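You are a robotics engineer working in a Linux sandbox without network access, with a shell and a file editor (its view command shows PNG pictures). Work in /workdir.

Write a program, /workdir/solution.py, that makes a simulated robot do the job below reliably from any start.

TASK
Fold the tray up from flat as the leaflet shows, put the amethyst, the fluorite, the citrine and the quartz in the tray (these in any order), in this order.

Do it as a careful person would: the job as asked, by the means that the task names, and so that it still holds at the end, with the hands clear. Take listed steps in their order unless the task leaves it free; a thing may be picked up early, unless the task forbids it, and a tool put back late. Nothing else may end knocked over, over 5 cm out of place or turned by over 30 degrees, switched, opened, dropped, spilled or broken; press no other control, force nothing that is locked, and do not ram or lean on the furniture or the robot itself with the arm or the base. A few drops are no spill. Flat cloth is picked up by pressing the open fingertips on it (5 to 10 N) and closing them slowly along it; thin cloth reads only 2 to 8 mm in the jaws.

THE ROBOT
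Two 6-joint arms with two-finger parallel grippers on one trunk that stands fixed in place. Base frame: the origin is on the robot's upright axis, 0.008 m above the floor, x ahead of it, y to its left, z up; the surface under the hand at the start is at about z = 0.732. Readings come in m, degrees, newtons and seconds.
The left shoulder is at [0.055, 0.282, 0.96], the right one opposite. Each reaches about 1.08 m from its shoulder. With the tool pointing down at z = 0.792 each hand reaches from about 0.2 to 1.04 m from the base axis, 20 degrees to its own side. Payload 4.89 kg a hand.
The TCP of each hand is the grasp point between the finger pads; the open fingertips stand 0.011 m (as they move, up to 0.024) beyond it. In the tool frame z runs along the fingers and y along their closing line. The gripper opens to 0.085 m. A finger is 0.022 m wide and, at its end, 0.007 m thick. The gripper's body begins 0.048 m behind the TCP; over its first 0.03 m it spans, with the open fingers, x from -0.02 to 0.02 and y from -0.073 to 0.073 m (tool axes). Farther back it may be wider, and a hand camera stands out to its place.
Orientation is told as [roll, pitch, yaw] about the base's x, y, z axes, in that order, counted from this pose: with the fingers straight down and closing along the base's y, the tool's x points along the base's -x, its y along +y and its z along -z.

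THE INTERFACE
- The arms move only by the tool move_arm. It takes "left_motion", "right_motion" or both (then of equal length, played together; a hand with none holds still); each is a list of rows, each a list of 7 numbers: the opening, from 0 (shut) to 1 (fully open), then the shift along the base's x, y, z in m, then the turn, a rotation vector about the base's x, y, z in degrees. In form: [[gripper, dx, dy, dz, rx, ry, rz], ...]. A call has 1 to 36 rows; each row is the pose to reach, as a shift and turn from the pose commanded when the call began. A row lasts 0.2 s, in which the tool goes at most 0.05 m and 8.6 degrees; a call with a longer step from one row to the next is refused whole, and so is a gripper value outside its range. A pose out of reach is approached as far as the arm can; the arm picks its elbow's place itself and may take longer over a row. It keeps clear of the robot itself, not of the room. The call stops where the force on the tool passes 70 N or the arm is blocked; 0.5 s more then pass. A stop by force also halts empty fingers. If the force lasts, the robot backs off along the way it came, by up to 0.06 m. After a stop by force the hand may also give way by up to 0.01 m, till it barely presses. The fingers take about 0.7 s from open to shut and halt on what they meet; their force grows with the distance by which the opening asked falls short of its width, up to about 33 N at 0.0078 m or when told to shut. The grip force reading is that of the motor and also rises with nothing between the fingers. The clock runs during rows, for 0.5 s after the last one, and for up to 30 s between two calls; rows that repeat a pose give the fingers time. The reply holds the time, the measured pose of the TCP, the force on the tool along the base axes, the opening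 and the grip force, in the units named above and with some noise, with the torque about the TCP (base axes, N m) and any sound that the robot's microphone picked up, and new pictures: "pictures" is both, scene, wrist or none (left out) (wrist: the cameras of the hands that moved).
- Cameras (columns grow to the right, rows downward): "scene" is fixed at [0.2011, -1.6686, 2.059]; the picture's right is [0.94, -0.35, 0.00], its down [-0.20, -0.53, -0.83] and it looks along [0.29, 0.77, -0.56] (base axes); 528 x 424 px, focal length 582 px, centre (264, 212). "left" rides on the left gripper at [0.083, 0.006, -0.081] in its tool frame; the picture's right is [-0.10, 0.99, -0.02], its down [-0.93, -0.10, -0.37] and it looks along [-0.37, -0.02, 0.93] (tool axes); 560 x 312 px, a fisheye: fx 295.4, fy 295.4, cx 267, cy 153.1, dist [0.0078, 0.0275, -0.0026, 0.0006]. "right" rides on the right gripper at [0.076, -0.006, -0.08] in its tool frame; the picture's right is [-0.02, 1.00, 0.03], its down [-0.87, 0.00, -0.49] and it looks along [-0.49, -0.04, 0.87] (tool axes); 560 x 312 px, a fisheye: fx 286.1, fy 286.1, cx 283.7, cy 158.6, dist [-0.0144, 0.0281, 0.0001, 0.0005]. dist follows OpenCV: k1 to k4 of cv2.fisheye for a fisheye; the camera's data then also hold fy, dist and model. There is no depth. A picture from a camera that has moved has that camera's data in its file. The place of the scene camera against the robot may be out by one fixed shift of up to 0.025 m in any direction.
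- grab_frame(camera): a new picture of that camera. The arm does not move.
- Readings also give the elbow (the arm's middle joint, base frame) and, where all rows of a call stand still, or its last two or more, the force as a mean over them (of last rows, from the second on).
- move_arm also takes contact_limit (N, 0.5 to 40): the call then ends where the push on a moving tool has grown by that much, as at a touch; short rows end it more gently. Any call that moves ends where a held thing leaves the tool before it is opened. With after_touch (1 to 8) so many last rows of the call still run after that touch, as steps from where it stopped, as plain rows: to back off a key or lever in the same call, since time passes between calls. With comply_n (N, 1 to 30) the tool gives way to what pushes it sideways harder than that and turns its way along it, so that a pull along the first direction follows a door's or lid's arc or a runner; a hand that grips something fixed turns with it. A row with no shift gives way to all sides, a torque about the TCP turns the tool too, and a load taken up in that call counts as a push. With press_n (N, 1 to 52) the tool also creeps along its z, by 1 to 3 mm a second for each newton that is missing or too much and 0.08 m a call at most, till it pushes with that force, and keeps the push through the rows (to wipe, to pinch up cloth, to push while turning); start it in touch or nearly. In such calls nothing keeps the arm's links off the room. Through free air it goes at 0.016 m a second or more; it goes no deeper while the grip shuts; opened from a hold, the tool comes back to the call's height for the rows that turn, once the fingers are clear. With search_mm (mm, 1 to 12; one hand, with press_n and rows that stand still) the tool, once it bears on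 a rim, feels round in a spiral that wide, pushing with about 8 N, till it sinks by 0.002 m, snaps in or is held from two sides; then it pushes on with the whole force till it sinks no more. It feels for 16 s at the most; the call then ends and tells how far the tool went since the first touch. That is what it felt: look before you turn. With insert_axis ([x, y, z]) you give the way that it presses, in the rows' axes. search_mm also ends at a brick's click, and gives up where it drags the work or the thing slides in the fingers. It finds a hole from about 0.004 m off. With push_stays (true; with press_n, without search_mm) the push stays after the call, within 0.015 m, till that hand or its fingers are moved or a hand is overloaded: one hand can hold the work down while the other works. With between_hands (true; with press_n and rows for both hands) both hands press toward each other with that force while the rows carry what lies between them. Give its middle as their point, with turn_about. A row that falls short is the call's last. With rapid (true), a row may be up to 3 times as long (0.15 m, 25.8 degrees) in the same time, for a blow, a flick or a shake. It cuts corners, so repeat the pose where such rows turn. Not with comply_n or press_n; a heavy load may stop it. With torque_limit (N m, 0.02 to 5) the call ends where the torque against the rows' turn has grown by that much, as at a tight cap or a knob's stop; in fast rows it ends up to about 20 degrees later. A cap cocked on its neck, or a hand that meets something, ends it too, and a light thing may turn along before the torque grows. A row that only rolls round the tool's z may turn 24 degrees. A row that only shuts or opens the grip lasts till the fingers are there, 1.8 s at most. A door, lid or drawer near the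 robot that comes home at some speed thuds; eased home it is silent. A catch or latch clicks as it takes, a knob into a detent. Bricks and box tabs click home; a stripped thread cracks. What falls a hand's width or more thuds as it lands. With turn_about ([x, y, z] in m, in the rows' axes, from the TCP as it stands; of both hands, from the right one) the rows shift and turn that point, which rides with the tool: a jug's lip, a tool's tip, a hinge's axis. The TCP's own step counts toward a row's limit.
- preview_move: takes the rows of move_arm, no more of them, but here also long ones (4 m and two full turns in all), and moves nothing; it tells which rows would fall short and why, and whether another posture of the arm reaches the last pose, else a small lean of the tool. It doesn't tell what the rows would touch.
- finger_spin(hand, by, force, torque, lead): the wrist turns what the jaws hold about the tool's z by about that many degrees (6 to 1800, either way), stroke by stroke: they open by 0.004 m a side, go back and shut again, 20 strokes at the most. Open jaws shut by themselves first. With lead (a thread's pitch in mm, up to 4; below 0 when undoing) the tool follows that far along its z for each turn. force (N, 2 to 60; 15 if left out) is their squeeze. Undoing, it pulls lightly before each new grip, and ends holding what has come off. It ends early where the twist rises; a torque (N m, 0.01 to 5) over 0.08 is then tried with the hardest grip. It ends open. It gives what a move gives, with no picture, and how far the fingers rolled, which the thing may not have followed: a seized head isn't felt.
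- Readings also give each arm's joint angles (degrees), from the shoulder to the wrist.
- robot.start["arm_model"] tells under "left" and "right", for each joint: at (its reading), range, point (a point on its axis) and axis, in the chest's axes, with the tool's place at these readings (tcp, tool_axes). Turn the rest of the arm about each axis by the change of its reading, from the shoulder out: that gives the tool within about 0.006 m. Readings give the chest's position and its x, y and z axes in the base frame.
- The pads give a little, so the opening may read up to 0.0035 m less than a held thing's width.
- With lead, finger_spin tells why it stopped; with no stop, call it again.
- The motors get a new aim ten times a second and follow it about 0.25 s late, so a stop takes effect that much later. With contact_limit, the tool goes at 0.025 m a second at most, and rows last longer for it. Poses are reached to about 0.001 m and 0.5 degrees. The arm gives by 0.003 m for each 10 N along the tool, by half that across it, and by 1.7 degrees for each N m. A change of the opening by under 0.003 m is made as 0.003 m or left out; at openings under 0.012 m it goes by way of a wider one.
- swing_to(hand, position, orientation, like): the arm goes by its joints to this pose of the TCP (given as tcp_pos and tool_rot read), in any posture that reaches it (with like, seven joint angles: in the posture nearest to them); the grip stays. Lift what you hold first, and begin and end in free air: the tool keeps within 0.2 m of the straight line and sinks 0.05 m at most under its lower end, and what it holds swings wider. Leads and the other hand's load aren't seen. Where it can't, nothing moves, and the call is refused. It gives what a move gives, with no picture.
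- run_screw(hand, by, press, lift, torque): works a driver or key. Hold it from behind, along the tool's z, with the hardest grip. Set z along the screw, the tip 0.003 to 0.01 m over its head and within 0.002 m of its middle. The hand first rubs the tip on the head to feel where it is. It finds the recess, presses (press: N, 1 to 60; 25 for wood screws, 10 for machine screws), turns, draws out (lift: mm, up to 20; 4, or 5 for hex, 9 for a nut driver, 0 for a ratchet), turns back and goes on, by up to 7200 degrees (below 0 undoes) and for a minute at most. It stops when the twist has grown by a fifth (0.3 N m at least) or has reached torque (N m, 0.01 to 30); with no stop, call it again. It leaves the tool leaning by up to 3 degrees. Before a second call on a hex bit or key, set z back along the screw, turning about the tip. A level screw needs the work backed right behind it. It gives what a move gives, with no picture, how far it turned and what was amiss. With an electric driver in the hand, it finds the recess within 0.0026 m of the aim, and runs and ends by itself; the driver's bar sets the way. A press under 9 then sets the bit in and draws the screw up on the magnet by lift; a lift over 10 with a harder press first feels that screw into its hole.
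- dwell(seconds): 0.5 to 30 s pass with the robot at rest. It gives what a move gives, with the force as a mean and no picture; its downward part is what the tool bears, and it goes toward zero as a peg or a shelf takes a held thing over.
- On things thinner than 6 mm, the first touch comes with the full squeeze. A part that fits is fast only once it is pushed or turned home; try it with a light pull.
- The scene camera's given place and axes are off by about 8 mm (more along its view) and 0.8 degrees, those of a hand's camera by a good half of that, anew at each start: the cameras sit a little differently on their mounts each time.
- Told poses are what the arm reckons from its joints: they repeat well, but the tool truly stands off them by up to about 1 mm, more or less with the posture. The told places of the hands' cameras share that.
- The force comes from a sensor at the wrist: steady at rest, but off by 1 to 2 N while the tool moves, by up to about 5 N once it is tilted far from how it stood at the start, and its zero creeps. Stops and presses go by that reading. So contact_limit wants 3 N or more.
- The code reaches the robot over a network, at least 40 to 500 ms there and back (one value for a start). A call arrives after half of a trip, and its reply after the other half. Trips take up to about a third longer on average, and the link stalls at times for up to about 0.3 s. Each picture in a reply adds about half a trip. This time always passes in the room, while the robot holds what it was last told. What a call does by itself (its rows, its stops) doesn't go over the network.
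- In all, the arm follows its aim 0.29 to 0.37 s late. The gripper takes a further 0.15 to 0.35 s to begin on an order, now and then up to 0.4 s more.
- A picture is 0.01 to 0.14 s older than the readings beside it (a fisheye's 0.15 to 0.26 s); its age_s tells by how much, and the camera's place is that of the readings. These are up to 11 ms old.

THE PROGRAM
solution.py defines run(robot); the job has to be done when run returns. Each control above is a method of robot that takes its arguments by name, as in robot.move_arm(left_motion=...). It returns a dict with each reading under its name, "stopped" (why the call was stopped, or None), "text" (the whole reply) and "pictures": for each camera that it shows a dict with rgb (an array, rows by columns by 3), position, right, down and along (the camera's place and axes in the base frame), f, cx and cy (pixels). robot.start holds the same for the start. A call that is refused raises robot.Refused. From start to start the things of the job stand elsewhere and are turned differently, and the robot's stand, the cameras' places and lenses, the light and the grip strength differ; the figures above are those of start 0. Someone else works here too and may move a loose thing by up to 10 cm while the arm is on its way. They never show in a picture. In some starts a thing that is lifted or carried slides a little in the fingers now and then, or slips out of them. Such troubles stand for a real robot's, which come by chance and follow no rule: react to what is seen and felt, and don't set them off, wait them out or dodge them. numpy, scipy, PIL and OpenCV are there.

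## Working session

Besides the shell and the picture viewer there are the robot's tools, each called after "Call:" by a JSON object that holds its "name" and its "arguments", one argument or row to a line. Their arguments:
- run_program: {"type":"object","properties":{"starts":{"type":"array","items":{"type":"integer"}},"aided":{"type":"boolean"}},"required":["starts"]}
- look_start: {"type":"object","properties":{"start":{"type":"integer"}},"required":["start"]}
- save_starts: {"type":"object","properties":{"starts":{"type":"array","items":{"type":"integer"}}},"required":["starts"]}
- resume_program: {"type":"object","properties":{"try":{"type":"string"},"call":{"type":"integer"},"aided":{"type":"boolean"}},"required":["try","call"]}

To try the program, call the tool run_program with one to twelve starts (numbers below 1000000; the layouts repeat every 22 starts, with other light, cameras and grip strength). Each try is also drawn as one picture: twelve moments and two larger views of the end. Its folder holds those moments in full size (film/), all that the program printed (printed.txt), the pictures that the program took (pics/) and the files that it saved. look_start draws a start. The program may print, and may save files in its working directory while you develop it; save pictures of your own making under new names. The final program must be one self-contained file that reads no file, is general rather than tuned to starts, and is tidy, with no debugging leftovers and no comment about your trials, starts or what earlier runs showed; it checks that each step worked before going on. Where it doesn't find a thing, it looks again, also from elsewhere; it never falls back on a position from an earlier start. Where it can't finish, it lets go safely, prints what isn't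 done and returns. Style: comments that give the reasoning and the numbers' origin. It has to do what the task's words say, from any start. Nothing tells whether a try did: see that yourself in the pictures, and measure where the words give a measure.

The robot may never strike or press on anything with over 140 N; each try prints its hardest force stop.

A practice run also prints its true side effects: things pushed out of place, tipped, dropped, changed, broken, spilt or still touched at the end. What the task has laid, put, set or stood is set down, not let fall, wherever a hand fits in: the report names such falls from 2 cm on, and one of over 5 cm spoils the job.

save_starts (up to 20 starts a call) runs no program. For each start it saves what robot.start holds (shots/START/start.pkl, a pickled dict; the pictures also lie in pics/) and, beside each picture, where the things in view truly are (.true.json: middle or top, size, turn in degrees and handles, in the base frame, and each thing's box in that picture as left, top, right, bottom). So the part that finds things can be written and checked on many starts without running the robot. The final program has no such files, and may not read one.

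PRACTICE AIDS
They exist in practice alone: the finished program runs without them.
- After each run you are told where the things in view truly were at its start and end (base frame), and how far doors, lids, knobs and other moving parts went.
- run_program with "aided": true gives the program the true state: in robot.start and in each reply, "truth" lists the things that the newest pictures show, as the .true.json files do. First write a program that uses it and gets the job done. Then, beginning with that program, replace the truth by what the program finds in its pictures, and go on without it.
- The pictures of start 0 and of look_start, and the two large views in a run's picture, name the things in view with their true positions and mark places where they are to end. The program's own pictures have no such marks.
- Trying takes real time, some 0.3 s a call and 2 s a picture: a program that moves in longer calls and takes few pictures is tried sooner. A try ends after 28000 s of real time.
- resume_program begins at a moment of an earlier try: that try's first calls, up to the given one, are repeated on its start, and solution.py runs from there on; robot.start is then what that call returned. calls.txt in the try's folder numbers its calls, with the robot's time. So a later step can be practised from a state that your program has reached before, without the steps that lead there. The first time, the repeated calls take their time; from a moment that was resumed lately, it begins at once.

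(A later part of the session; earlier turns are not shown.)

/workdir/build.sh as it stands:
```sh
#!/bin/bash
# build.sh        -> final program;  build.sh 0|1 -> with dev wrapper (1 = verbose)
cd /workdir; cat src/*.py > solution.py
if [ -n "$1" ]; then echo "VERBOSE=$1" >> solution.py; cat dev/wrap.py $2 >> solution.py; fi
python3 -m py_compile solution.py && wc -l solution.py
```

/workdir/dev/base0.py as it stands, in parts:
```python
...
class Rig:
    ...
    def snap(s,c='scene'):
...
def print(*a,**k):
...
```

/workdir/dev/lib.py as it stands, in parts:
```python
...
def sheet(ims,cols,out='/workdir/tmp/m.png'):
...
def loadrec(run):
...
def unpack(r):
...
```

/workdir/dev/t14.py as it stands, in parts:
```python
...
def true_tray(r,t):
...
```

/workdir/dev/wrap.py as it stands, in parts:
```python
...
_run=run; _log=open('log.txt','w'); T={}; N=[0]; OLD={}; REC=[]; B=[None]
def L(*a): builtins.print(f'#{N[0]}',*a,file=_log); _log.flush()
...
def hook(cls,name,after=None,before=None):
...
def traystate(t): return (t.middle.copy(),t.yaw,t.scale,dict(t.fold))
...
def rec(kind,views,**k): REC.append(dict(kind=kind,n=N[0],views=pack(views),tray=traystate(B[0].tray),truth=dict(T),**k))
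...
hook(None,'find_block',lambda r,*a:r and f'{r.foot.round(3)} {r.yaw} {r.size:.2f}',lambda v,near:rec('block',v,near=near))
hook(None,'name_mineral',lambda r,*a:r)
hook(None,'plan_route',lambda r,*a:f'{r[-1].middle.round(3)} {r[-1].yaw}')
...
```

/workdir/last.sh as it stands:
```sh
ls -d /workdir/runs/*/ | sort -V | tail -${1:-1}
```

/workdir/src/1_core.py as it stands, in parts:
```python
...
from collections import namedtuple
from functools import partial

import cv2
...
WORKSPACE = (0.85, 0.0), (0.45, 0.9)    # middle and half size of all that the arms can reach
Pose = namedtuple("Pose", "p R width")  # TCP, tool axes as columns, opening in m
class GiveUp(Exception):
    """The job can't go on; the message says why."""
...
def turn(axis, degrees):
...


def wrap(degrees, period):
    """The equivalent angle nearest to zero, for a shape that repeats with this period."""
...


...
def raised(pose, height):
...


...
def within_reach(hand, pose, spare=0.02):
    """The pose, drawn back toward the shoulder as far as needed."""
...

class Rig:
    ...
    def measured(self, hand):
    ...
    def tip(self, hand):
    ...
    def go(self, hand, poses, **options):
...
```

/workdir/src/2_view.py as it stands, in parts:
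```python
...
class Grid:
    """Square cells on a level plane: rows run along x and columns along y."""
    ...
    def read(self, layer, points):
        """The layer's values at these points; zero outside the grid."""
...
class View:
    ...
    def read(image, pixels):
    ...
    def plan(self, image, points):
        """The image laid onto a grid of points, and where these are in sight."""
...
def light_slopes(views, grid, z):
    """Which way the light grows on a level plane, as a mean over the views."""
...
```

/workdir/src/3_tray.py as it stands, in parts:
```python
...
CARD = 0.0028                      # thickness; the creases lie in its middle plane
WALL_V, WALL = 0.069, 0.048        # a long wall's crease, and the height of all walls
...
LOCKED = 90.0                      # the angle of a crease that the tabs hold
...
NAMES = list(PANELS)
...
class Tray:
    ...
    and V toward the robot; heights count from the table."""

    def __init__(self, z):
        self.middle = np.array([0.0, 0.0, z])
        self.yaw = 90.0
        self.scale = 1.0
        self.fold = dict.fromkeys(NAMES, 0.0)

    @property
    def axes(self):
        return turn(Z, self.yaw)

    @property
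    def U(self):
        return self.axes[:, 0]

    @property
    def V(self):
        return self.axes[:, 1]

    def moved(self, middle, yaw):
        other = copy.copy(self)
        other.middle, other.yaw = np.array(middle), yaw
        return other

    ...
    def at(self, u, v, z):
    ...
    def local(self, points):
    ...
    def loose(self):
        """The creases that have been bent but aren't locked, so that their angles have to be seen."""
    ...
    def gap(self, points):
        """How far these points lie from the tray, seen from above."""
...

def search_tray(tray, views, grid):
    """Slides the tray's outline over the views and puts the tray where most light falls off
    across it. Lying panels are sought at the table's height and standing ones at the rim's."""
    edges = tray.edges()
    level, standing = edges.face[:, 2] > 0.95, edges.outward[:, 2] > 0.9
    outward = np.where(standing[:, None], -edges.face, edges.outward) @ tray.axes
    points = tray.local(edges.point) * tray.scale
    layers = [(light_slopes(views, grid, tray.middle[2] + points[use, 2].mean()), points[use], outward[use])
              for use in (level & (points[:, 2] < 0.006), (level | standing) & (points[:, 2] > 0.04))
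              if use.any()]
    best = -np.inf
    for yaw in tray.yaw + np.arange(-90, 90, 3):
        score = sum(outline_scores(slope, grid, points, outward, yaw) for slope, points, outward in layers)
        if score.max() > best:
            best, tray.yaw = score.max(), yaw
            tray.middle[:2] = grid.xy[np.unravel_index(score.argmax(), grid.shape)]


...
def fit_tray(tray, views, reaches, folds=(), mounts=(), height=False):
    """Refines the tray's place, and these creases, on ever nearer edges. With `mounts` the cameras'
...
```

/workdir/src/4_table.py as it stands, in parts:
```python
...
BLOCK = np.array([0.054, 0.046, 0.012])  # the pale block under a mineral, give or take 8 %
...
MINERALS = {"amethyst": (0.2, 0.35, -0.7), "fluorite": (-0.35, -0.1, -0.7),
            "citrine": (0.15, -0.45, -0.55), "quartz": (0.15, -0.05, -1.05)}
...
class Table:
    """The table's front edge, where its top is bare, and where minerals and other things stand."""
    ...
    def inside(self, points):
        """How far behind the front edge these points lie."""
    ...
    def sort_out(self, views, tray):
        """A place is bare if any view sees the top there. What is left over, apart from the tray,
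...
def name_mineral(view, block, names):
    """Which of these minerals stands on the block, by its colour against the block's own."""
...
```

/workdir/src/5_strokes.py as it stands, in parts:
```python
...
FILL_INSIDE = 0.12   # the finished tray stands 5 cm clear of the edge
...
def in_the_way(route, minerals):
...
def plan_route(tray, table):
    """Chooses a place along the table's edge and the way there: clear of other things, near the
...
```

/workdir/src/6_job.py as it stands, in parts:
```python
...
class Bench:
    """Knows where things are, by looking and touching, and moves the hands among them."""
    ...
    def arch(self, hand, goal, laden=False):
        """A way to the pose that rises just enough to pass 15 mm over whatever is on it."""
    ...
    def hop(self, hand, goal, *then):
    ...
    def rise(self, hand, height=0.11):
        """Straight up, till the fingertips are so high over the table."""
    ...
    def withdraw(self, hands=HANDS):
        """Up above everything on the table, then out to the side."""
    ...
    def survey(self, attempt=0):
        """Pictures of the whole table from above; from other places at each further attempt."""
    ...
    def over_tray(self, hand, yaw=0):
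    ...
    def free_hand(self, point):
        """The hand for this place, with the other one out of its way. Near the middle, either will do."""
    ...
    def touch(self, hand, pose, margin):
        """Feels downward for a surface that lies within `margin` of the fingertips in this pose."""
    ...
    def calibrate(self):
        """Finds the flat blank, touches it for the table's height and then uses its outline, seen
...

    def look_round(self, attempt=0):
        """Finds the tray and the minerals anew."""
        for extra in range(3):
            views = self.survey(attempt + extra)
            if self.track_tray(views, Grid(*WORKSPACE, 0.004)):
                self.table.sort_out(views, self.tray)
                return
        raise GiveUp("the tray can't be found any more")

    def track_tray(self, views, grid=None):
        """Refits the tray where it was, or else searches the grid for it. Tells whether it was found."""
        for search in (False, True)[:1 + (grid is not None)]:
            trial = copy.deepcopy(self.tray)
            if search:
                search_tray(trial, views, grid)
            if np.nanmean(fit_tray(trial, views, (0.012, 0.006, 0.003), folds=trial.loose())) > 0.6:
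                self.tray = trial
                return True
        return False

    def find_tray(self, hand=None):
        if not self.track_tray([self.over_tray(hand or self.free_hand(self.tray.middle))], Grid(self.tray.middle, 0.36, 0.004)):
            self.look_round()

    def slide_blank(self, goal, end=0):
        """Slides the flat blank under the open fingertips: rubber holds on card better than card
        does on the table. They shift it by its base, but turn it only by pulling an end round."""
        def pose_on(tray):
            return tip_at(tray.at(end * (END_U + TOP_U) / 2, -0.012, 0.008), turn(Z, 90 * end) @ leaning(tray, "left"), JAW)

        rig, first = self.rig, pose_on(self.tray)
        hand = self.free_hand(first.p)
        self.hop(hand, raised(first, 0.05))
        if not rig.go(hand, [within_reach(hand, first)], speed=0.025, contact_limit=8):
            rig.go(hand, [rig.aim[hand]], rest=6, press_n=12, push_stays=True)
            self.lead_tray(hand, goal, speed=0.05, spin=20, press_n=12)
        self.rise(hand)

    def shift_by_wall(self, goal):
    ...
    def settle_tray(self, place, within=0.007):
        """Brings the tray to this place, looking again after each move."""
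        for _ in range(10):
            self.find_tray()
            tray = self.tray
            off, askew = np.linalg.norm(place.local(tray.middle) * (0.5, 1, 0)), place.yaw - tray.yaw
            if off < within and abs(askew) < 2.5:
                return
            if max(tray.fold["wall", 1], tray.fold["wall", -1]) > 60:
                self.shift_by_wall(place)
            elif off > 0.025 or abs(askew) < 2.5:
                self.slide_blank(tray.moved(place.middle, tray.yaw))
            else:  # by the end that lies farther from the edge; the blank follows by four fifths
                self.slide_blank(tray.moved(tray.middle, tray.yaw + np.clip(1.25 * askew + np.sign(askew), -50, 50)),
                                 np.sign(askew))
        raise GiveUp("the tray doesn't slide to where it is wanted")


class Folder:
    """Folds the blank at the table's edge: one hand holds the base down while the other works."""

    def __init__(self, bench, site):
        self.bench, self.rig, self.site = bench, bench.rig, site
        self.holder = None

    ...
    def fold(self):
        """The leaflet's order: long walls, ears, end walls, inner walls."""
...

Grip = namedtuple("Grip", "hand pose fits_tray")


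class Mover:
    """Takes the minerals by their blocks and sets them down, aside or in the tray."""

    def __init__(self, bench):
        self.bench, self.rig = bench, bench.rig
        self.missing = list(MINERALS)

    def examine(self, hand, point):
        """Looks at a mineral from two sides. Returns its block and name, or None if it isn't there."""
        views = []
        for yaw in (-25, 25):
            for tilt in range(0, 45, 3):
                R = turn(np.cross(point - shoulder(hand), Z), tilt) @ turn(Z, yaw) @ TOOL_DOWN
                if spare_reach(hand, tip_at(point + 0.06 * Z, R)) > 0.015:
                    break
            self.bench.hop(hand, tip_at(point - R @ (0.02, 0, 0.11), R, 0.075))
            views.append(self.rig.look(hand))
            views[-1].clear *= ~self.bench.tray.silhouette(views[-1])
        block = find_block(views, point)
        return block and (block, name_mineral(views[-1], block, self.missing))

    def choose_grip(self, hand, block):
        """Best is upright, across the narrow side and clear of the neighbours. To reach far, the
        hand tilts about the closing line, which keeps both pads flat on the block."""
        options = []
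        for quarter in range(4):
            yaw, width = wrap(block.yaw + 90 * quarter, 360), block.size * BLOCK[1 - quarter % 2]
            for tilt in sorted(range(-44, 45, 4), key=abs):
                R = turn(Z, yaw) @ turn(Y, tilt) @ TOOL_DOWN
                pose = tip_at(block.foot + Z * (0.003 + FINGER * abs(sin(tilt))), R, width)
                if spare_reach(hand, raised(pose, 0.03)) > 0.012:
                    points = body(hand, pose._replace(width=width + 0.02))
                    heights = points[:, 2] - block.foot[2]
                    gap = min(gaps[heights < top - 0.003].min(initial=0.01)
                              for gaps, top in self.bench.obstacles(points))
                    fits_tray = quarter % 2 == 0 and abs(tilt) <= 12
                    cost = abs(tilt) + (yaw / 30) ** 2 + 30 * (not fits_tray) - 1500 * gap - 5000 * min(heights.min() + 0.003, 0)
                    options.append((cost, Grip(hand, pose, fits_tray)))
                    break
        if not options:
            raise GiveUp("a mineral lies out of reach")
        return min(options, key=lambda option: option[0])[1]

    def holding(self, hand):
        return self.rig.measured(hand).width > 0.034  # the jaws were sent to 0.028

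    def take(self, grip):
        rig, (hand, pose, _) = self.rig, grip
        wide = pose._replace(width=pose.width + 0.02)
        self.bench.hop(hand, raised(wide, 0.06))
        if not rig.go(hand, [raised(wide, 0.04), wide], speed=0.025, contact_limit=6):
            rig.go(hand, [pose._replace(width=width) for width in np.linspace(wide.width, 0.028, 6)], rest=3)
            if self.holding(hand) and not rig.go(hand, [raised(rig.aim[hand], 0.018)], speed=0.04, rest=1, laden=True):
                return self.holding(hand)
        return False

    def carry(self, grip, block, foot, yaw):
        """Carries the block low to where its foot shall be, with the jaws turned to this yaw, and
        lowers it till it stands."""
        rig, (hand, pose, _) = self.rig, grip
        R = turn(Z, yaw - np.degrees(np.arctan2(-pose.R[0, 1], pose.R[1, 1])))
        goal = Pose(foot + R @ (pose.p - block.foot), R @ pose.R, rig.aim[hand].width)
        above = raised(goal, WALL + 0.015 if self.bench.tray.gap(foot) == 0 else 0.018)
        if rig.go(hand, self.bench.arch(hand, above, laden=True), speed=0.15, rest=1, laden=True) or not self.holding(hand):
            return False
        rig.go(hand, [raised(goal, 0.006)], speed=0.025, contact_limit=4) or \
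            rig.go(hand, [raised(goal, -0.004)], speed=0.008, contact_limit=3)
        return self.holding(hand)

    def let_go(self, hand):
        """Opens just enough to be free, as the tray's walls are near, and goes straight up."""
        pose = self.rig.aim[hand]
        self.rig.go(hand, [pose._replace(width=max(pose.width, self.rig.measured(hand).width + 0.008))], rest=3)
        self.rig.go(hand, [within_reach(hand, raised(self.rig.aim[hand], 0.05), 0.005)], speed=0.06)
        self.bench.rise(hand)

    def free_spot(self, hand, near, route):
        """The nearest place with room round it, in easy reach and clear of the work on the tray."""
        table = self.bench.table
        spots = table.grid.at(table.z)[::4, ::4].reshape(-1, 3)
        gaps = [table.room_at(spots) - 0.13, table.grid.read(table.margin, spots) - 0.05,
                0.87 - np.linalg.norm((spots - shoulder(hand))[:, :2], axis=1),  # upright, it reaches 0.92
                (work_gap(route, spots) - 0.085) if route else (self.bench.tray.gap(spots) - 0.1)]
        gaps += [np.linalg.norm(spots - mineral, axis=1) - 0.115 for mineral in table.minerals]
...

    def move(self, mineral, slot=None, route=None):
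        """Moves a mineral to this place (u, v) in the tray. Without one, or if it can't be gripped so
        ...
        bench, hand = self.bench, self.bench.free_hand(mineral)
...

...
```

View /workdir/tmp/m.png

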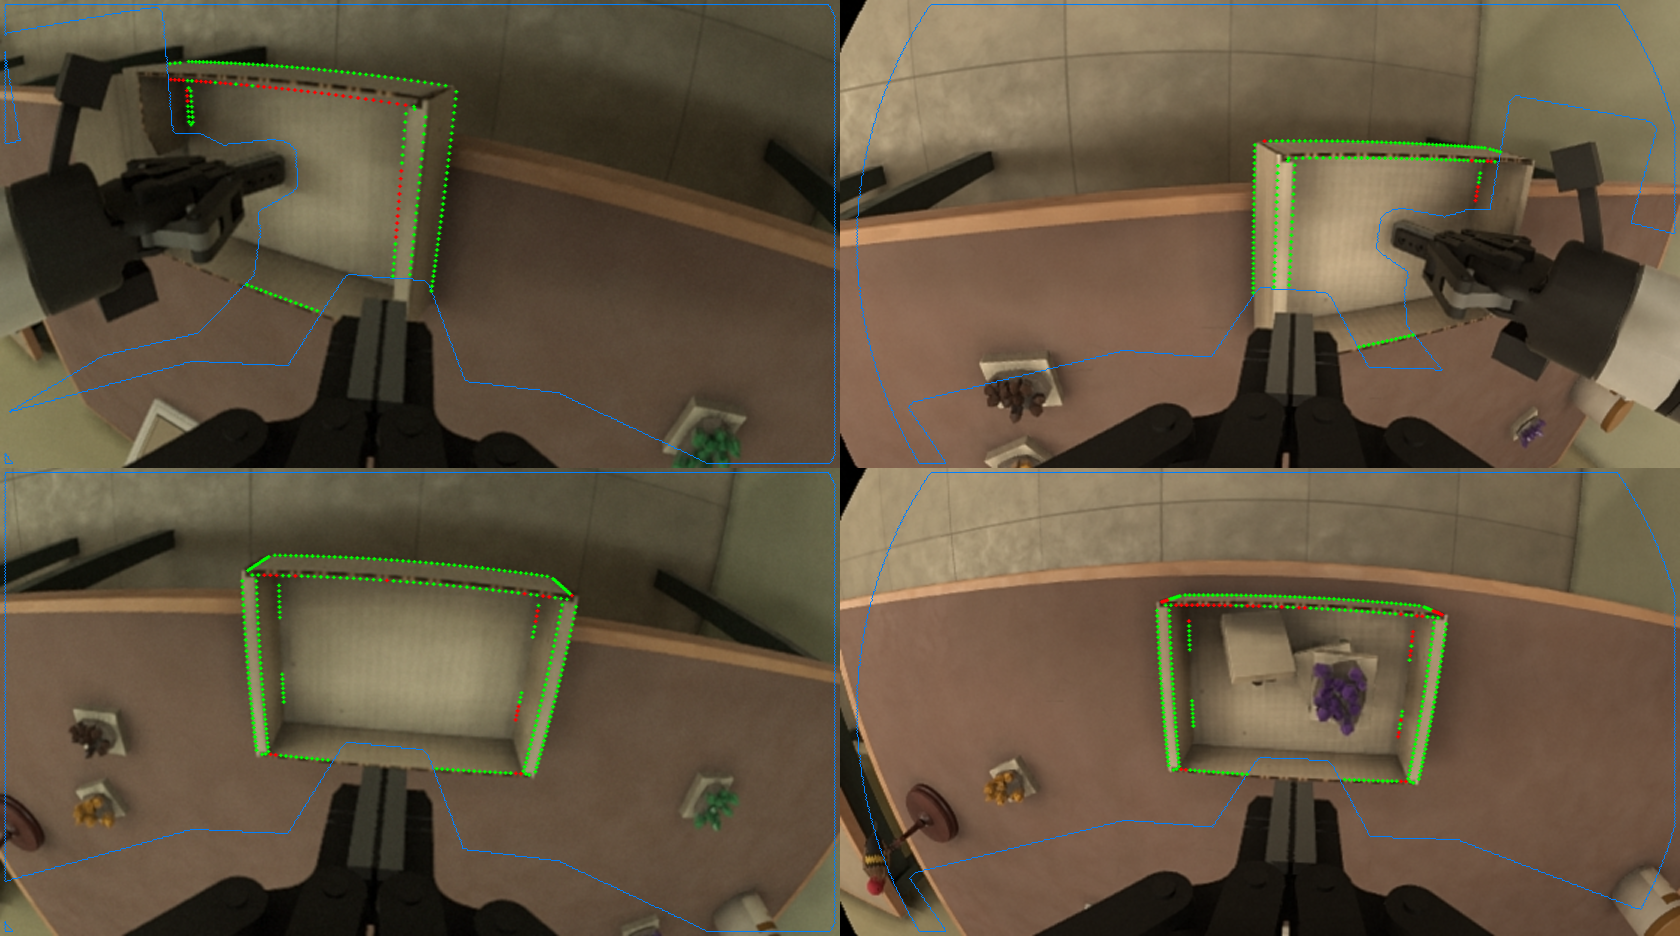

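```bash
cd /workdir && python3 - <<'E'
def rep(a,b):
    global s
    assert s.count(a)==1,a
    s=s.replace(a,b)
def between(a,b,new):
    global s
    i=s.index(a); j=s.index(b,i) if b else len(s); s=s[:i]+new+s[j:]
p='src/3_tray.py'; s=open(p).read()
between('def search_tray','    best = -np.inf','''def search_tray(tray, views, grid):
    """Slides the tray's outline, as it looks from above, over the views and puts the tray where
    most light falls off across it. Each edge is sought at its own height, to the nearest 16 mm."""
    edges = tray.edges()
    upright = edges.outward[:, 2] > 0.9
    shown = upright | (edges.face[:, 2] > 0.5)
    outward = (np.where(upright[:, None], -edges.face, edges.outward) @ tray.axes)[shown]
    points = tray.local(edges.point)[shown] * tray.scale
    levels = np.round(points[:, 2] / 0.016)
    layers = [(light_slopes(views, grid, tray.middle[2] + points[use, 2].mean()), points[use], outward[use])
              for use in (levels == level for level in np.unique(levels))]
''')
open(p,'w').write(s)

p='src/4_table.py'; s=open(p).read()
s+='''

def minerals_in(tray, view):
    """Where crystals show in the finished tray: patches 30 mm across that differ from the card in
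    hue, or are darker than the shade in its corners."""
    grid = Grid((0, 0), (0.085, 0.058), 0.002)
    rgb, clear = view.plan(view.rgb, tray.middle + grid.at(0.03) @ tray.axes.T)
    colour = np.log(rgb + 5)
    tint = colour - np.median(colour[rgb[..., 1] >= np.percentile(rgb[..., 1], 80)], 0)
    share = ndimage.uniform_filter(1.0 * (clear & ((np.ptp(tint, axis=2) > 0.25) | (tint.mean(2) < -0.8))), 15)
    found = []
    while share.max() > 0.45:
        place = grid.xy[np.unravel_index(share.argmax(), grid.shape)]
        found.append(tray.at(*place, CARD))
        share[np.linalg.norm(grid.xy - place, axis=2) < 0.042] = 0
    return found
'''
open(p,'w').write(s)

p='src/6_job.py'; s=open(p).read()
between('    def look_round','    def slide_blank','''    def track_tray(self, views, grid=None):
        """Refits the tray where it was, or searches a grid for it. Tells whether it was found."""
        found = copy.deepcopy(self.tray)
        if grid:
            search_tray(found, views, grid)
        if np.nanmean(fit_tray(found, views, (0.012, 0.006, 0.003), folds=found.loose())) > 0.6:
            self.tray = found
        return self.tray is found

    def look_round(self, attempt=0):
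        """Finds the tray and the minerals anew."""
        for extra in range(3):
            views = self.survey(attempt + extra)
            if self.track_tray(views) or self.track_tray(views, Grid(*WORKSPACE, 0.004)):
                self.table.sort_out(views, self.tray)
                return
        raise GiveUp("the tray can't be found any more")

    def find_tray(self):
        """Finds the tray and returns a view of it from above."""
        for attempt in range(4):
            view = self.over_tray(self.free_hand(self.tray.middle), (0, 0, 30, -30)[attempt])
            if self.track_tray([view]):
                return view
            if attempt or not self.track_tray([view], Grid(self.tray.middle, 0.36, 0.004)):
                self.look_round(attempt)
        raise GiveUp("the tray doesn't look as it should")

''')
between('class Mover:','    def examine','''# Where the minerals go in the tray (u, v): two by two, with room for a finger beside each block.
PLACES = [(u, v) for v in (-0.032, 0.032) for u in (0.037, -0.037)]


class Mover:
    """Takes the minerals by their blocks and sets them down, aside or in the tray."""

    def __init__(self, bench):
        self.bench, self.rig = bench, bench.rig
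        self.placed = {}  # the name of the mineral at each of the PLACES that is filled
        self.misses = []  # where reaching for a mineral came to nothing

    @property
    def missing(self):
        return [name for name in MINERALS if name not in self.placed.values()]

''')
rep('''Grip = namedtuple("Grip", "hand pose fits_tray")


''','''Grip = namedtuple("Grip", "hand pose fits_tray")

''')
rep('''            yaw, width = wrap(block.yaw + 90 * quarter, 360), block.size * BLOCK[1 - quarter % 2]
''','''            yaw, width = wrap(block.yaw + 90 * quarter, 360), block.size * BLOCK[1 - quarter % 2]
            if abs(yaw) > 140:  # going there and on by the shorter way could wind the wrist up
                continue
''')
between('    def holding','    def free_spot','''    def holding(self, hand):
        return self.rig.aim[hand].width < 0.03 < self.rig.measured(hand).width

    def take(self, grip):
        """Grips the block and lifts it a little. The jaws aim at 28 mm, well under any block's width."""
        rig, (hand, pose, _) = self.rig, grip
        wide = pose._replace(width=pose.width + 0.02)
        self.bench.hop(hand, raised(wide, 0.06))
        if not rig.go(hand, [wide], speed=0.025, contact_limit=6):
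            rig.go(hand, [pose._replace(width=width) for width in np.linspace(wide.width, 0.028, 6)], rest=3)
        if self.holding(hand):
            rig.go(hand, [raised(rig.aim[hand], 0.018)], speed=0.04, rest=1, laden=True)
        return self.holding(hand)

    def carry(self, grip, block, foot, yaw):
        """Carries the block low to where its foot shall be, with the jaws turned to this yaw, and
        lowers it by touch. Tells whether it stands; in the tray, an early touch is a wall or a neighbour."""
        rig, (hand, pose, _) = self.rig, grip
        R = turn(Z, yaw - np.degrees(np.arctan2(-pose.R[0, 1], pose.R[1, 1])))
        goal = Pose(foot + R @ (pose.p - block.foot), R @ pose.R, rig.aim[hand].width)
        in_tray = self.bench.tray.gap(foot) == 0
        way = self.bench.arch(hand, raised(goal, WALL + 0.015 if in_tray else 0.018), laden=True)
        if rig.go(hand, way, speed=0.15, rest=1, laden=True) or not self.holding(hand):
            return False
        if not rig.go(hand, [raised(goal, 0.006)], speed=0.025, contact_limit=4, laden=True):
            rig.go(hand, [raised(goal, -0.004)], speed=0.008, contact_limit=3, laden=True)
        return self.holding(hand) and not (in_tray and rig.measured(hand).p[2] > goal.p[2] + 0.01)

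    def let_go(self, hand):
        """Opens just enough to be free, as the tray's walls are near, and goes straight up."""
        pose = self.rig.aim[hand]
        self.rig.go(hand, [pose._replace(width=max(pose.width, self.rig.measured(hand).width + 0.008))], rest=3)
        self.rig.go(hand, [within_reach(hand, raised(self.rig.aim[hand], 0.05), 0.005)], speed=0.06)
        self.bench.rise(hand)

''')
between('    def move(self, mineral',None,'''    def move(self, mineral, place=None, route=None):
        """Moves a mineral to this place in the tray. Without one, or if it can't be gripped so that
        the fingers fit in, sets it down on a free spot. Tells whether all went as expected."""
        bench, table, hand = self.bench, self.bench.table, self.bench.free_hand(mineral)
        block, name = self.examine(hand, mineral)
        if not block:
            return False
        table.minerals = [other for other in table.minerals if np.linalg.norm(other - mineral) > 0.03]
        grip = self.choose_grip(hand, block)
        into_tray, done = place and grip.fits_tray, False
        if self.take(grip) and into_tray and self.carry(grip, block, bench.tray.at(*place, CARD), bench.tray.yaw - 90):
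            self.placed[place], done = name, True
        elif self.holding(hand):
            spot = self.free_spot(hand, mineral, route)
            if self.carry(grip, block, spot, 0):
                table.minerals.append(spot)
                done = not into_tray
            elif self.holding(hand):  # stopped on the way: down onto whatever is there, so it doesn't fall
                self.rig.go(hand, [raised(self.rig.aim[hand], table.z - self.rig.tip(hand)[2])],
                            speed=0.025, contact_limit=4, laden=True)
        self.let_go(hand)
        return done

    def clear_the_way(self):
        """Plans where to fold, and sets aside the minerals that lie there or on the way."""
        bench = self.bench
        for attempt in range(8):
            route = plan_route(bench.tray, bench.table)
            blocking = [mineral for mineral in bench.table.minerals if in_the_way(route, mineral)]
            if not blocking:
                return route
            for mineral in blocking:
                if not self.move(mineral, route=route):
                    break
            bench.look_round(attempt)
        raise GiveUp("there is no room to fold the tray")

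    def check_tray(self):
        """Looks whether the minerals stand where they were set. Returns those that lie elsewhere in the tray."""
        def stands(point, place):
            return np.linalg.norm(self.bench.tray.local(point)[:2] - place) < 0.022

        view = self.bench.find_tray()
        seen = minerals_in(self.bench.tray, view)
        self.placed = {place: name for place, name in self.placed.items() if any(stands(p, place) for p in seen)}
        return [point for point in seen if not any(stands(point, place) for place in self.placed)]

    def fill(self):
        """One hand's minerals first, then the other's; what gave trouble waits till last."""
        def order(point):
            return sum(np.linalg.norm(point - miss) < 0.03 for miss in self.misses), point[1] < 0, bench.tray.gap(point)

        bench = self.bench
        for attempt in range(20):
            waiting = self.check_tray() or bench.table.minerals
            if not self.missing:
                return
            if waiting:
                mineral = min(waiting, key=order)
                free = [place for place in PLACES if place not in self.placed]
                if self.move(mineral, max(free, key=lambda place: place[0] * bench.tray.local(mineral)[0])):
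                    continue
                self.misses.append(mineral)
            bench.look_round(attempt)
        raise GiveUp("not all minerals could be found and carried")


def run(robot):
    bench = Bench(robot)
    mover = Mover(bench)
    try:
        bench.calibrate()
        squared, site = mover.clear_the_way()[-2:]
        bench.settle_tray(squared, within=0.025)
        bench.settle_tray(site)
        Folder(bench, site).fold()
        bench.leave_edge()
        mover.fill()
    except (GiveUp, robot.Refused) as reason:
        steps = ["putting in the " + name for name in mover.missing]
        if not bench.tray.finished:
            steps.insert(0, "folding the tray")
        print("Stopped: %s. Not done: %s." % (reason, ", ".join(steps)))
        with suppress(GiveUp, robot.Refused):
            bench.leave_edge()
    with suppress(GiveUp, robot.Refused):
        bench.withdraw()
''')
rep('''        """Looks at a mineral from two sides. Returns its block and name, or None if it isn't there."""''','''        """Looks at a mineral from two sides. Returns its block and name, both None if it isn't there."""''')
rep('''        return block and (block, name_mineral(views[-1], block, self.missing))''','''        return block, name_mineral(views[-1], block, self.missing) if block else None''')
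rep('''        raise GiveUp("the tray doesn't slide to where it is wanted")
''','''        raise GiveUp("the tray doesn't slide to where it is wanted")

    def leave_edge(self):
        """Slides the tray back till it no longer overhangs."""
        tray, table = self.tray, self.table
        if table and table.inside(tray.middle) < FILL_INSIDE - 0.03:
            back = (FILL_INSIDE - table.inside(tray.middle)) * table.inward
            self.settle_tray(tray.moved(tray.middle + back, tray.yaw), within=0.02)
''')
open(p,'w').write(s)
p='src/3_tray.py'; s=open(p).read()
rep('''    def moved(self, middle, yaw):''','''    @property
    def finished(self):
        return all(self.fold[name] == LOCKED for name in NAMES[1:])

    def moved(self, middle, yaw):''')
open(p,'w').write(s)
p='src/1_core.py'; s=open(p).read()
rep('from functools import partial\n','from contextlib import suppress\nfrom functools import partial\n')
open(p,'w').write(s)
p='dev/wrap.py'; s=open(p).read()
rep("hook(None,'name_mineral'","hook(None,'minerals_in',lambda r,t,v:str([tuple((t.local(p)[:2]*1e3).round().tolist()) for p in r]),lambda t,v:rec('in',[v]))\nhook(None,'name_mineral'")
open(p,'w').write(s)
E
./build.sh 1 && cd dev && python3 t14.py 033 | awk '{print $1, $(NF-3),$(NF-2),$(NF-1),$NF}' | tr '\n' ';'
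```

```text
1500 solution.py
48 search [-2. -2.] 0;50 search [-2. -2.] 0;58 search [-2. -2.] 0;66 search [-2. -2.] 0;68 search [-2. -2.] 0;75 search [-2. 2.] 0;78 search [-2. 2.] 0;82 search [2. 2.] 0;89 search [-2. 2.] 0;101 search [-2. -2.] 0;104 [ 2. -2.] 0;108 [ 2. -2.] 0;115 search [-2. -2.] 0;121 search [2. 2.] 0;127 search [-2. 2.] 0;131 search [2. 2.] 0;135 search [-2. 2.] 0;141 search [6. 2.] -3;147 [ 2. -2.] 0;159 [ 2. -6.] 0;163 search [-2. 2.] 0;167 search [-2. 2.] 0;173 search [-2. 2.] 0;203 search [-162. 150.] 3;207 search [2. 2.] 0;211 search [-2. -6.] 0;239 [ 54. -198.] -90;243 [ 2. -2.] 0;251 [ 2. -2.] 0;253 [ 2. -2.] 0;275 [ 2. -2.] 0;277 [ 2. -2.] 0;292 search [-6. -2.] 0;308 search [-6. -2.] 0;324 [ 2. -2.] 0;339 [ 6. -2.] 0;
```

Call:
{"name": "run_program", "arguments": {
  "starts": [111],
  "aided": true
}}

```text
start 111: the program ran to its end; ended at 1338 s after 638 calls; force stops 0; side effects: none; picture: runs/034_start111/film.png
truly, at the start (base frame, m): tray middle [0.766, 0.246, 0.737], turned 138.0 degrees; amethyst middle [0.736, 0.575, 0.757], turned 91.0 degrees; tray inside top [0.763, 0.243, 0.738], turned 138.0 degrees; fluorite middle [0.961, 0.454, 0.757], turned 36.0 degrees; citrine middle [0.733, -0.031, 0.757], turned 154.0 degrees; quartz middle [0.828, -0.013, 0.756], turned -130.0 degrees; tray right inner wall middle [0.631, 0.368, 0.737], turned to 0.0 degrees (shut 90.0, open 0.0); tray right wall top middle [0.651, 0.35, 0.737], turned to 0.0 degrees (shut 90.0, open 0.0); tray right outer wall middle [0.671, 0.332, 0.737], turned to 0.0 degrees (shut 90.0, open 0.0); tray right front ear middle [0.731, 0.402, 0.737], turned to 0.0 degrees (shut 90.0, open 0.0); tray right back ear middle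 [0.607, 0.266, 0.737], turned to 0.0 degrees (shut 90.0, open 0.0); tray left back ear middle [0.801, 0.091, 0.737], turned to 0.0 degrees (shut 90.0, open 0.0); tray front wall middle [0.828, 0.315, 0.737], turned to 0.0 degrees (shut 90.0, open 0.0); tray back wall middle [0.703, 0.177, 0.737], turned to 0.0 degrees (shut 90.0, open 0.0); plaster tub middle [0.667, 0.729, 0.785], turned 109.0 degrees; tray left outer wall middle [0.86, 0.161, 0.737], turned to 0.0 degrees (shut 90.0, open 0.0)
truly, at the end (base frame, m): tray middle [0.727, 0.03, 0.737], turned -83.0 degrees; amethyst middle [0.736, 0.575, 0.757], turned 91.0 degrees; tray inside top [0.731, 0.03, 0.738], turned -83.0 degrees; fluorite middle [0.961, 0.454, 0.757], turned 36.0 degrees; citrine middle [0.881, -0.168, 0.757], turned -179.0 degrees; quartz middle [0.808, -0.264, 0.756], turned 179.0 degrees; plaster tub middle [0.667, 0.729, 0.785], turned 109.0 degrees
truly, parts that move: tray right inner wall turns from 90 (shut) to 0 (open) degrees: 0 at the start, 0 to 99.3 on the way, 87 at the end; tray right wall top turns from 90 (shut) to 0 (open) degrees: 0 at the start, 0 to 99 on the way, 92.2 at the end; tray right outer wall turns from 90 (shut) to 0 (open) degrees: 0 at the start, 0 to 90.6 on the way, 89.4 at the end; tray right front ear turns from 90 (shut) to 0 (open) degrees: 0 at the start, -21.5 to 167.6 on the way, 89.6 at the end; tray right back ear turns from 90 (shut) to 0 (open) degrees: 0 at the start, -21.3 to 165.6 on the way, 89.6 at the end; tray left back ear turns from 90 (shut) to 0 (open) degrees: 0 at the start, -21.3 to 166.8 on the way, 89.6 at the end; tray front wall turns from 90 (shut) to 0 (open) degrees: 0 at the start, 0 to 143.7 on the way, 90.1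 at the end; tray back wall turns from 90 (shut) to 0 (open) degrees: 0 at the start, 0 to 143.6 on the way, 89.4 at the end
Stopped: not all minerals could be found and carried. Not done: putting in the amethyst, putting in the fluorite, putting in the citrine, putting in the quartz.
```

```bash
cd /workdir && grep -v -e push -e fit_tray -e 'held thing' -e name_min -e search_cr -e ' move ' $(./last.sh)/log.txt | sed 's/ L[-0-9,/]* R[-0-9,/]* |//' | cut -c1-150
```

```text
#11 t14 search_tray  tray=(766,246,737,138,0) amet=(736,575,757,91,0) fluo=(961,454,757,36,0) citr=(733,-31,757,154,0) quar=(828,-13,756,-130,0)
#11 t14 sort_out [(0.73, 0.576), (0.733, -0.024), (0.823, -0.015), (0.964, 0.465)] 
#22 t46 touch (-0,-1,2) 
#23 t48 sort_out [(0.736, 0.582), (0.739, -0.03), (0.829, -0.018), (0.961, 0.456)] 
#23 t48 plan_route [0.644 0.02  0.735] 97.0 
#29 t62 find_block [ 0.732 -0.03   0.735] 153 1.04 
#29 t62 choose_grip right [-27.   0.   0.] True 
#33 t75 take True citr=(733,-30,775,154,0)
#36 t82 carry True (-362,231,3) citr=(880,-168,757,-179,0)
#39 t87 let_go  
#43 t93 find_block [ 0.827 -0.012  0.735] 51 1.00 
#43 t93 choose_grip right [51.  0.  0.] True 
#47 t104 take True quar=(827,-13,774,-130,0)
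#50 t111 carry True (-373,349,3) quar=(808,-264,756,179,0)
#53 t116 let_go  
#64 t131 sort_out [(0.739, 0.573), (0.811, -0.261), (0.88, -0.168), (0.961, 0.453)] 
#64 t131 plan_route [0.644 0.02  0.735] 97.0 
#71 t149 slide_blank  tray=(671,241,737,138,0)
#78 t166 slide_blank  tray=(659,233,737,102,0)
#80 t170 search_tray  
#87 t185 slide_blank  tray=(659,234,737,97,0)
#96 t207 slide_blank  tray=(647,44,737,98,0)
#103 t222 slide_blank  tray=(644,23,737,98,0)
#116 t268 bend_wall  
#129 t306 shift_by_wall  tray=(645,21,737,-83,0)
#142 t354 bend_wall  
#148 t369 turn_ear  
#154 t384 turn_ear  
#168 t415 turn_ear  
#174 t431 turn_ear  
#183 t451 square_walls  
#186 t461 lift_flap  
#200 t492 lift_flap  
#208 t523 tip_inner_wall  
#223 t548 tuck_inner_wall  
#225    >> heard: click, click
#227 t556 press_home  bw=88 fw=88 liw=90 lwt=89
#242 t600 tip_inner_wall  
#257    >> heard: click, click
#260 t630 tuck_inner_wall  
#264 t639 press_home  riw=87 rwt=92
#276 t668 shift_by_wall  fw=90 tray=(727,30,737,-83,0)
#280 t674 minerals_in [(-84.0, 58.0), (-84.0, -58.0)] 
#285 t686 find_block None 
#296 t702 sort_out [(0.739, 0.579), (0.811, -0.261), (0.883, -0.168), (0.964, 0.456)] 
#298 t707 minerals_in [(-84.0, -58.0), (-84.0, 58.0)] 
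#303 t720 find_block None 
#314 t736 sort_out [(0.736, 0.573), (0.808, -0.264), (0.883, -0.168), (0.958, 0.456)] 
#316 t741 minerals_in [(-84.0, 58.0), (-84.0, -58.0)] 
#321 t753 find_block None 
#332 t769 sort_out [(0.739, 0.579), (0.811, -0.258), (0.88, -0.168), (0.961, 0.456)] 
#334 t774 minerals_in [(-84.0, 58.0), (-84.0, -58.0)] 
#339 t786 find_block None 
#350 t802 sort_out [(0.736, 0.57), (0.805, -0.264), (0.883, -0.165), (0.964, 0.456)] 
#352 t807 minerals_in [(-84.0, 58.0), (-84.0, -58.0)] 
#357 t820 find_block None 
#368 t836 sort_out [(0.736, 0.576), (0.808, -0.264), (0.883, -0.165), (0.961, 0.456)] 
#370 t841 minerals_in [(-84.0, 58.0), (-84.0, -58.0)] 
#375 t853 find_block None 
#386 t869 sort_out [(0.736, 0.582), (0.811, -0.261), (0.886, -0.168), (0.967, 0.459)] 
#388 t874 minerals_in [(-84.0, -58.0), (-84.0, 58.0)] 
#393 t886 find_block None 
#404 t902 sort_out [(0.736, 0.573), (0.811, -0.261), (0.883, -0.165), (0.967, 0.459)] 
#406 t907 minerals_in [(-84.0, -58.0), (-84.0, 58.0)] 
#411 t920 find_block None 
#422 t936 sort_out [(0.736, 0.579), (0.811, -0.264), (0.883, -0.165), (0.961, 0.456)] 
#424 t941 minerals_in [(-84.0, 58.0), (-84.0, -58.0)] 
#429 t953 find_block None 
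#440 t968 sort_out [(0.739, 0.582), (0.814, -0.261), (0.883, -0.168), (0.958, 0.456)] 
#442 t974 minerals_in [(-84.0, 58.0), (-84.0, -58.0)] 
#447 t986 find_block None 
#458 t1002 sort_out [(0.736, 0.573), (0.811, -0.261), (0.88, -0.168), (0.97, 0.462)] 
#460 t1007 minerals_in [(-84.0, 58.0), (-84.0, -58.0)] 
#465 t1020 find_block None 
#476 t1036 sort_out [(0.739, 0.576), (0.808, -0.264), (0.883, -0.165), (0.964, 0.456)] 
#478 t1041 minerals_in [(-84.0, 58.0), (-84.0, -58.0)] 
#483 t1053 find_block None 
#494 t1069 sort_out [(0.739, 0.582), (0.811, -0.261), (0.877, -0.168), (0.967, 0.459)] 
#496 t1074 minerals_in [(-84.0, -58.0), (-84.0, 58.0)] 
#501 t1086 find_block None 
#512 t1103 sort_out [(0.736, 0.576), (0.808, -0.264), (0.883, -0.162), (0.961, 0.456)] 
#514 t1108 minerals_in [(-84.0, 58.0), (-84.0, -58.0)] 
#519 t1120 find_block None 
#530 t1136 sort_out [(0.739, 0.576), (0.808, -0.264), (0.88, -0.165), (0.958, 0.453)] 
#532 t1142 minerals_in [(-84.0, 58.0), (-84.0, -58.0)] 
#537 t1154 find_block None 
#548 t1170 sort_out [(0.739, 0.579), (0.811, -0.261), (0.883, -0.168), (0.97, 0.462)] 
#550 t1175 minerals_in [(-84.0, 58.0), (-84.0, -58.0)] 
#555 t1187 find_block None 
#566 t1204 sort_out [(0.736, 0.573), (0.814, -0.264), (0.88, -0.168), (0.97, 0.462)] 
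#568 t1209 minerals_in [(-84.0, 58.0), (-84.0, -58.0)] 
#573 t1221 find_block None 
#584 t1237 sort_out [(0.739, 0.573), (0.808, -0.264), (0.886, -0.165), (0.961, 0.456)] 
#586 t1242 minerals_in [(-80.0, 58.0), (-84.0, -58.0)] 
#591 t1255 find_block None 
#602 t1271 sort_out [(0.736, 0.585), (0.811, -0.261), (0.886, -0.168), (0.961, 0.456)] 
#604 t1276 minerals_in [(-84.0, -58.0), (-84.0, 58.0)] 
#609 t1288 find_block None 
#620 t1304 sort_out [(0.736, 0.57), (0.814, -0.264), (0.883, -0.168), (0.961, 0.456)] 
#622 t1309 minerals_in [(-84.0, 58.0), (-84.0, -58.0)] 
#627 t1321 find_block None 
#638 t1338 sort_out [(0.736, 0.573), (0.808, -0.264), (0.88, -0.165), (0.961, 0.453)] 
```

```bash
cd /workdir && cat dev/x1.py | cut -c1-200 | head -30; cat > sum.sh <<'E'
#!/bin/bash
# compact summary of the last N runs' logs
for d in $(./last.sh ${1:-1}); do echo "== $(basename $d)"; python3 dev/sum.py $d/log.txt; done
E
chmod +x sum.sh; cat > dev/sum.py <<'E'
import sys,re
out=[]; worst=0; low=1
short={'search_tray':'S','slide_blank':'sl','shift_by_wall':'sh','bend_wall':'W','turn_ear':'E','square_walls':'Q','lift_flap':'F','tip_inner_wall':'T','press_home':'P','touch':'to'}
for l in open(sys.argv[1]):
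    w=l.split()
    if not l.startswith('#'): out.append('\n'+l.rstrip()); continue
    if w[1]=='>>':
        if 'click' in l: out.append('*'*l.count('click'))
        elif 'held thing left' not in l: out.append('['+w[0]+' '+' '.join(w[2:])[:90]+']')
        continue
    if len(w)<3: continue
    k=w[2]
    if k in short: out.append(short[k]+(w[0] if k=='tip_inner_wall' else ''))
    elif k=='sort_out': out.append('map%d'%l.split(']')[0].count('('))
    elif k=='plan_route': out.append('site(%s)'%','.join(l.split('[')[1].split()[:2]))
    elif k=='minerals_in': out.append('in%d'%l.split(']')[0].count('('))
    elif k=='find_block' and w[3]=='None': out.append('NOBLOCK'+w[0])
    elif k=='name_mineral': out.append(w[3][:4])
    elif k in('take','carry'): out.append(k[0] if w[3]=='True' else k.upper()+'FAIL'+w[0])
    elif k=='fit_tray':
        m=re.search(r'err ([-\d.]+),([-\d.]+)',l); sh=[float(x) for x in l.split('[')[1].split(']')[0].split() if x!='nan']
        mean=sum(sh)/max(len(sh),1)
        if int(w[0][1:])>15:
            if mean<=.6: out.append('LOST%s(%.2f)'%(w[0],mean))
            else:
                low=min(low,mean)
                if m:
                    e=max(abs(float(m[1])),abs(float(m[2]))); worst=max(worst,e)
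                    if e>3: out.append('ERR%s(%.0f)'%(w[0],e))
print(' '.join(out)[:900],'| err %.1f share %.2f'%(worst,low))
E
cat > dev/t15.py <<'E'
from lib import *
from t14 import true_tray
ims=[]
for a in sys.argv[1:]:
    run,n=a.split(':'); r=[r for r in loadrec(run) if r['n']==int(n)][-1]; V,tray=unpack(r); view=V[0]
    if r['kind']=='track': tray=true_tray(r,tray); fit_tray(tray,V,(0.006,0.003))
    grid = Grid((0, 0), (0.085, 0.058), 0.002)
    rgb, clear = view.plan(view.rgb, tray.middle + grid.at(0.03) @ tray.axes.T)
    colour = np.log(rgb + 5)
    tint = colour - np.median(colour[rgb[..., 1] >= np.percentile(rgb[..., 1], 80)], 0)
    f=lambda x:cv2.applyColorMap(np.clip(x*255,0,255).astype(np.uint8),cv2.COLORMAP_JET)
    ims.append(cv2.resize(np.hstack([rgb[...,::-1].astype(np.uint8),f(np.ptp(tint,axis=2)/.5),f(-tint.mean(2)/1.6)]),None,fx=3,fy=3,interpolation=0))
    print(a,[(tray.local(p)[:2]*1e3).round().tolist() for p in minerals_in(tray,view)])
sheet(ims,2)
E
cd dev; python3 t15.py 034:280 034:298 033:251 033:339
```

```text
def _run(robot):
    b=Bench(robot); rig=b.rig; h='left'; tray=b.tray
    def upd():
        t=T['tray']; tray.middle=np.array([*t['centre'][:2],0.7317]); tray.yaw=t['yaw']%180
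    def rep(tag):
        L(tag,rig.last[h+'_tool_rot'],np.round(rig.force(h),1),rig.last[h+'_moment'],T['tray']['centre'],T['tray']['yaw'])
    def trial(u,v,yaw,N,dx,da,spin=15):
        upd(); R=turn(Z,yaw)@leaning(tray,h); first=tip_at(tray.at(u,v,0.007),R,JAW)
        rig.travel({h:[raised(first,0.05),first]}); rig.look(h)
        rig.go(h,[rig.aim[h]],rest=6,press_n=N,push_stays=True); rep(f'--- u{u} N{N} dx{dx} da{da}')
        g=tray.local(rig.aim[h].p)
        for k in (1,2):
            S=[tray.moved(tray.middle+X*dx*t,tray.yaw+da*t) for t in (k/2-0.25,k/2)]
            rig.go(h,[Pose(s.at(*g),turn(Z,yaw)@leaning(s,h),JAW) for s in S],speed=0.04,spin=spin,press_n=N,push_stays=True); rep('')
        b.rise(h,0.05); rep('up')
    trial(0,0,0,12,0.08,0); trial(0,0,0,12,0,-20); trial(0,0,0,4,0,20); trial(0.127,0,90,12,0,-20); trial(0.127,0,90,6,0,20); trial(0.18,0,90,12,0,-20)
034:280 [[-84.0, 58.0], [-84.0, -58.0]]
034:298 [[-84.0, -58.0], [-84.0, 58.0]]
033:251 [[-84.0, -58.0]]
033:339 [[-80.0, 50.0], [34.0, -4.0]]
```

View /workdir/tmp/m.png

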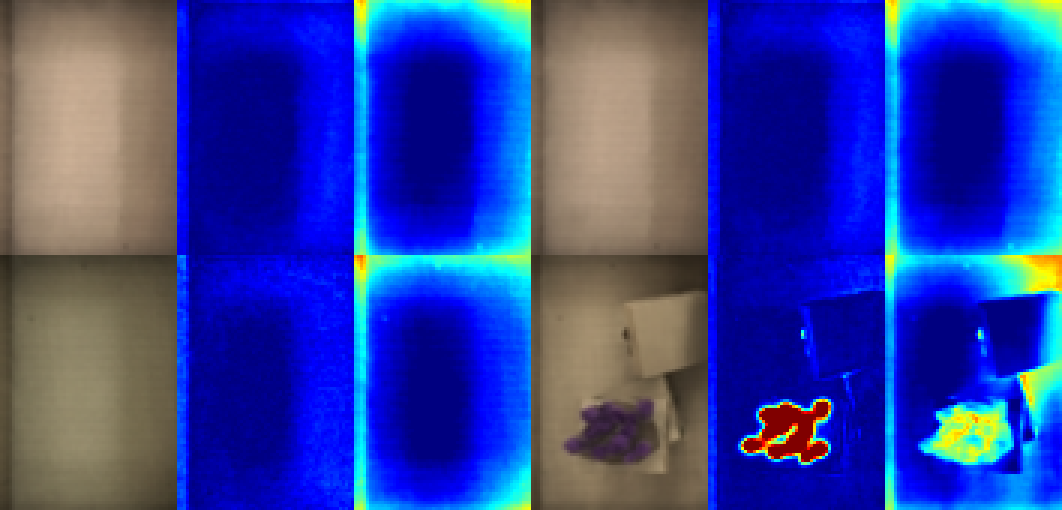

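```bash
cd /workdir && cat > dev/ed.py <<'E'
class F:
    def __init__(s,p): s.p='/workdir/'+p; s.s=open(s.p).read()
    def rep(s,a,b):
        assert s.s.count(a)==1,(s.s.count(a),a)
        s.s=s.s.replace(a,b); open(s.p,'w').write(s.s)
    def between(s,a,b,new):
        i=s.s.index(a); j=s.s.index(b,i) if b else len(s.s); s.s=s.s[:i]+new+s.s[j:]; open(s.p,'w').write(s.s)
E
cd dev && python3 - <<'E'
from ed import F
f=F('src/4_table.py')
f.between('def minerals_in',None,'''def minerals_in(tray, view):
    """Where crystals show in the finished tray: patches 30 mm across that differ from the card in
    hue, or are much darker than what lies round them. Shade only deepens toward the walls."""
    grid = Grid((0, 0), (0.085, 0.06), 0.002)
    rgb, clear = view.plan(view.rgb, tray.middle + grid.at(0.03) @ tray.axes.T)
    colour = np.log(rgb + 5)
    light = colour.mean(2)
    tint = colour - np.median(colour[light >= np.percentile(light, 80)], 0)
    darker = ndimage.black_tophat(np.pad(light, 30), 30)[30:-30, 30:-30]
    crystal = clear & ((np.ptp(tint, axis=2) > 0.25) | (darker > 0.35))
    share, found = ndimage.uniform_filter(crystal.astype(float), 15, mode="constant"), []
    while share.max() > 0.45:
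        place = grid.xy[np.unravel_index(ndimage.gaussian_filter(share, 3).argmax(), grid.shape)]
        found.append(tray.at(*place, CARD))
        share[np.linalg.norm(grid.xy - place, axis=2) < 0.042] = 0
    return found
'''.replace('''    share, found = ndimage.uniform_filter(crystal.astype(float), 15, mode="constant"), []''','''    share, found = ndimage.gaussian_filter(crystal.astype(float), 5, mode="constant"), []''').replace('ndimage.gaussian_filter(share, 3).argmax()','share.argmax()'))
f=F('src/6_job.py')
f.between('    def fill(self)','def run(robot)','''    def fill(self):
        """First what has fallen into the tray, then one hand's minerals, then the other's; whatever
        has given trouble waits till last."""
        def order(point):
            gap = bench.tray.gap(point)
            return sum(np.linalg.norm(point - miss) < 0.03 for miss in self.misses), gap > 0, point[1] < 0, gap

        bench = self.bench
        for attempt in range(20):
            waiting = self.check_tray() + bench.table.minerals
            if not self.missing:
                return
            if waiting:
                mineral = min(waiting, key=order)
                free = [place for place in PLACES if place not in self.placed]
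                if self.move(mineral, max(free, key=lambda place: place[0] * bench.tray.local(mineral)[0])):
                    continue
                self.misses.append(mineral)
            bench.look_round(attempt)
        raise GiveUp("not all minerals could be found and carried")


''')
f=F('dev/wrap.py')
f.rep("def run(robot):","""def snap(*a,**k):
    b=B[0]; pickle.dump(dict(tray=traystate(b.tray),table={k:(v.astype(np.float16) if k in('room','margin') else v) for k,v in b.table.__dict__.items() if k!='grid'},mount=b.rig.mount,aim={h:tuple(p) for h,p in b.rig.aim.items()}),open(f'state{N[0]}.pkl','wb')); L('SNAP')
def restore(robot,blob):
    import base64; d=pickle.loads(zlib.decompress(base64.b64decode(blob))); b=Bench(robot); t=b.tray
    t.middle,t.yaw,t.scale,t.fold=d['tray']; b.table=Table.__new__(Table); b.table.__dict__.update(d['table']); b.table.grid=Grid(*WORKSPACE,0.003)
    b.table.room=b.table.room.astype(float); b.table.margin=b.table.margin.astype(float)
    b.rig.mount=d['mount']; b.rig.aim={h:Pose(*p) for h,p in d['aim'].items()}; return b
def after_snap(cls,name):
    f=getattr(cls,name)
    def g(*a,**k):
        n=N[0]; r=f(*a,**k)
        if N[0]>n: snap()
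        return r
    setattr(cls,name,g)
after_snap(Folder,'release'); after_snap(Bench,'shift_by_wall')
def run(robot):""")
E
cat > /workdir/res.sh <<'E'
#!/bin/bash
# res.sh RUN CALL 'python body using b (Bench), robot' [verbose] -> builds a solution.py for resume_program
cd /workdir; python3 - "$@" <<'P'
import sys,glob,zlib,base64
d=glob.glob(f'/workdir/runs/{sys.argv[1]}*')[0]; blob=base64.b64encode(zlib.compress(open(f'{d}/state{sys.argv[2]}.pkl','rb').read())).decode()
open('/workdir/tmp/x.py','w').write(f"def _run(robot):\n    b=restore(robot,'{blob}')\n"+''.join('    '+l+'\n' for l in sys.argv[3].split('\n')))
P
./build.sh ${4:-1} tmp/x.py
E
chmod +x ../res.sh; python3 t15.py 034:280 034:298 033:251 033:339; cd ..; ./build.sh 1
```

```text
034:280 []
034:298 []
033:251 []
033:339 [[34.0, -0.0], [4.0, 38.0]]
1519 solution.py
```

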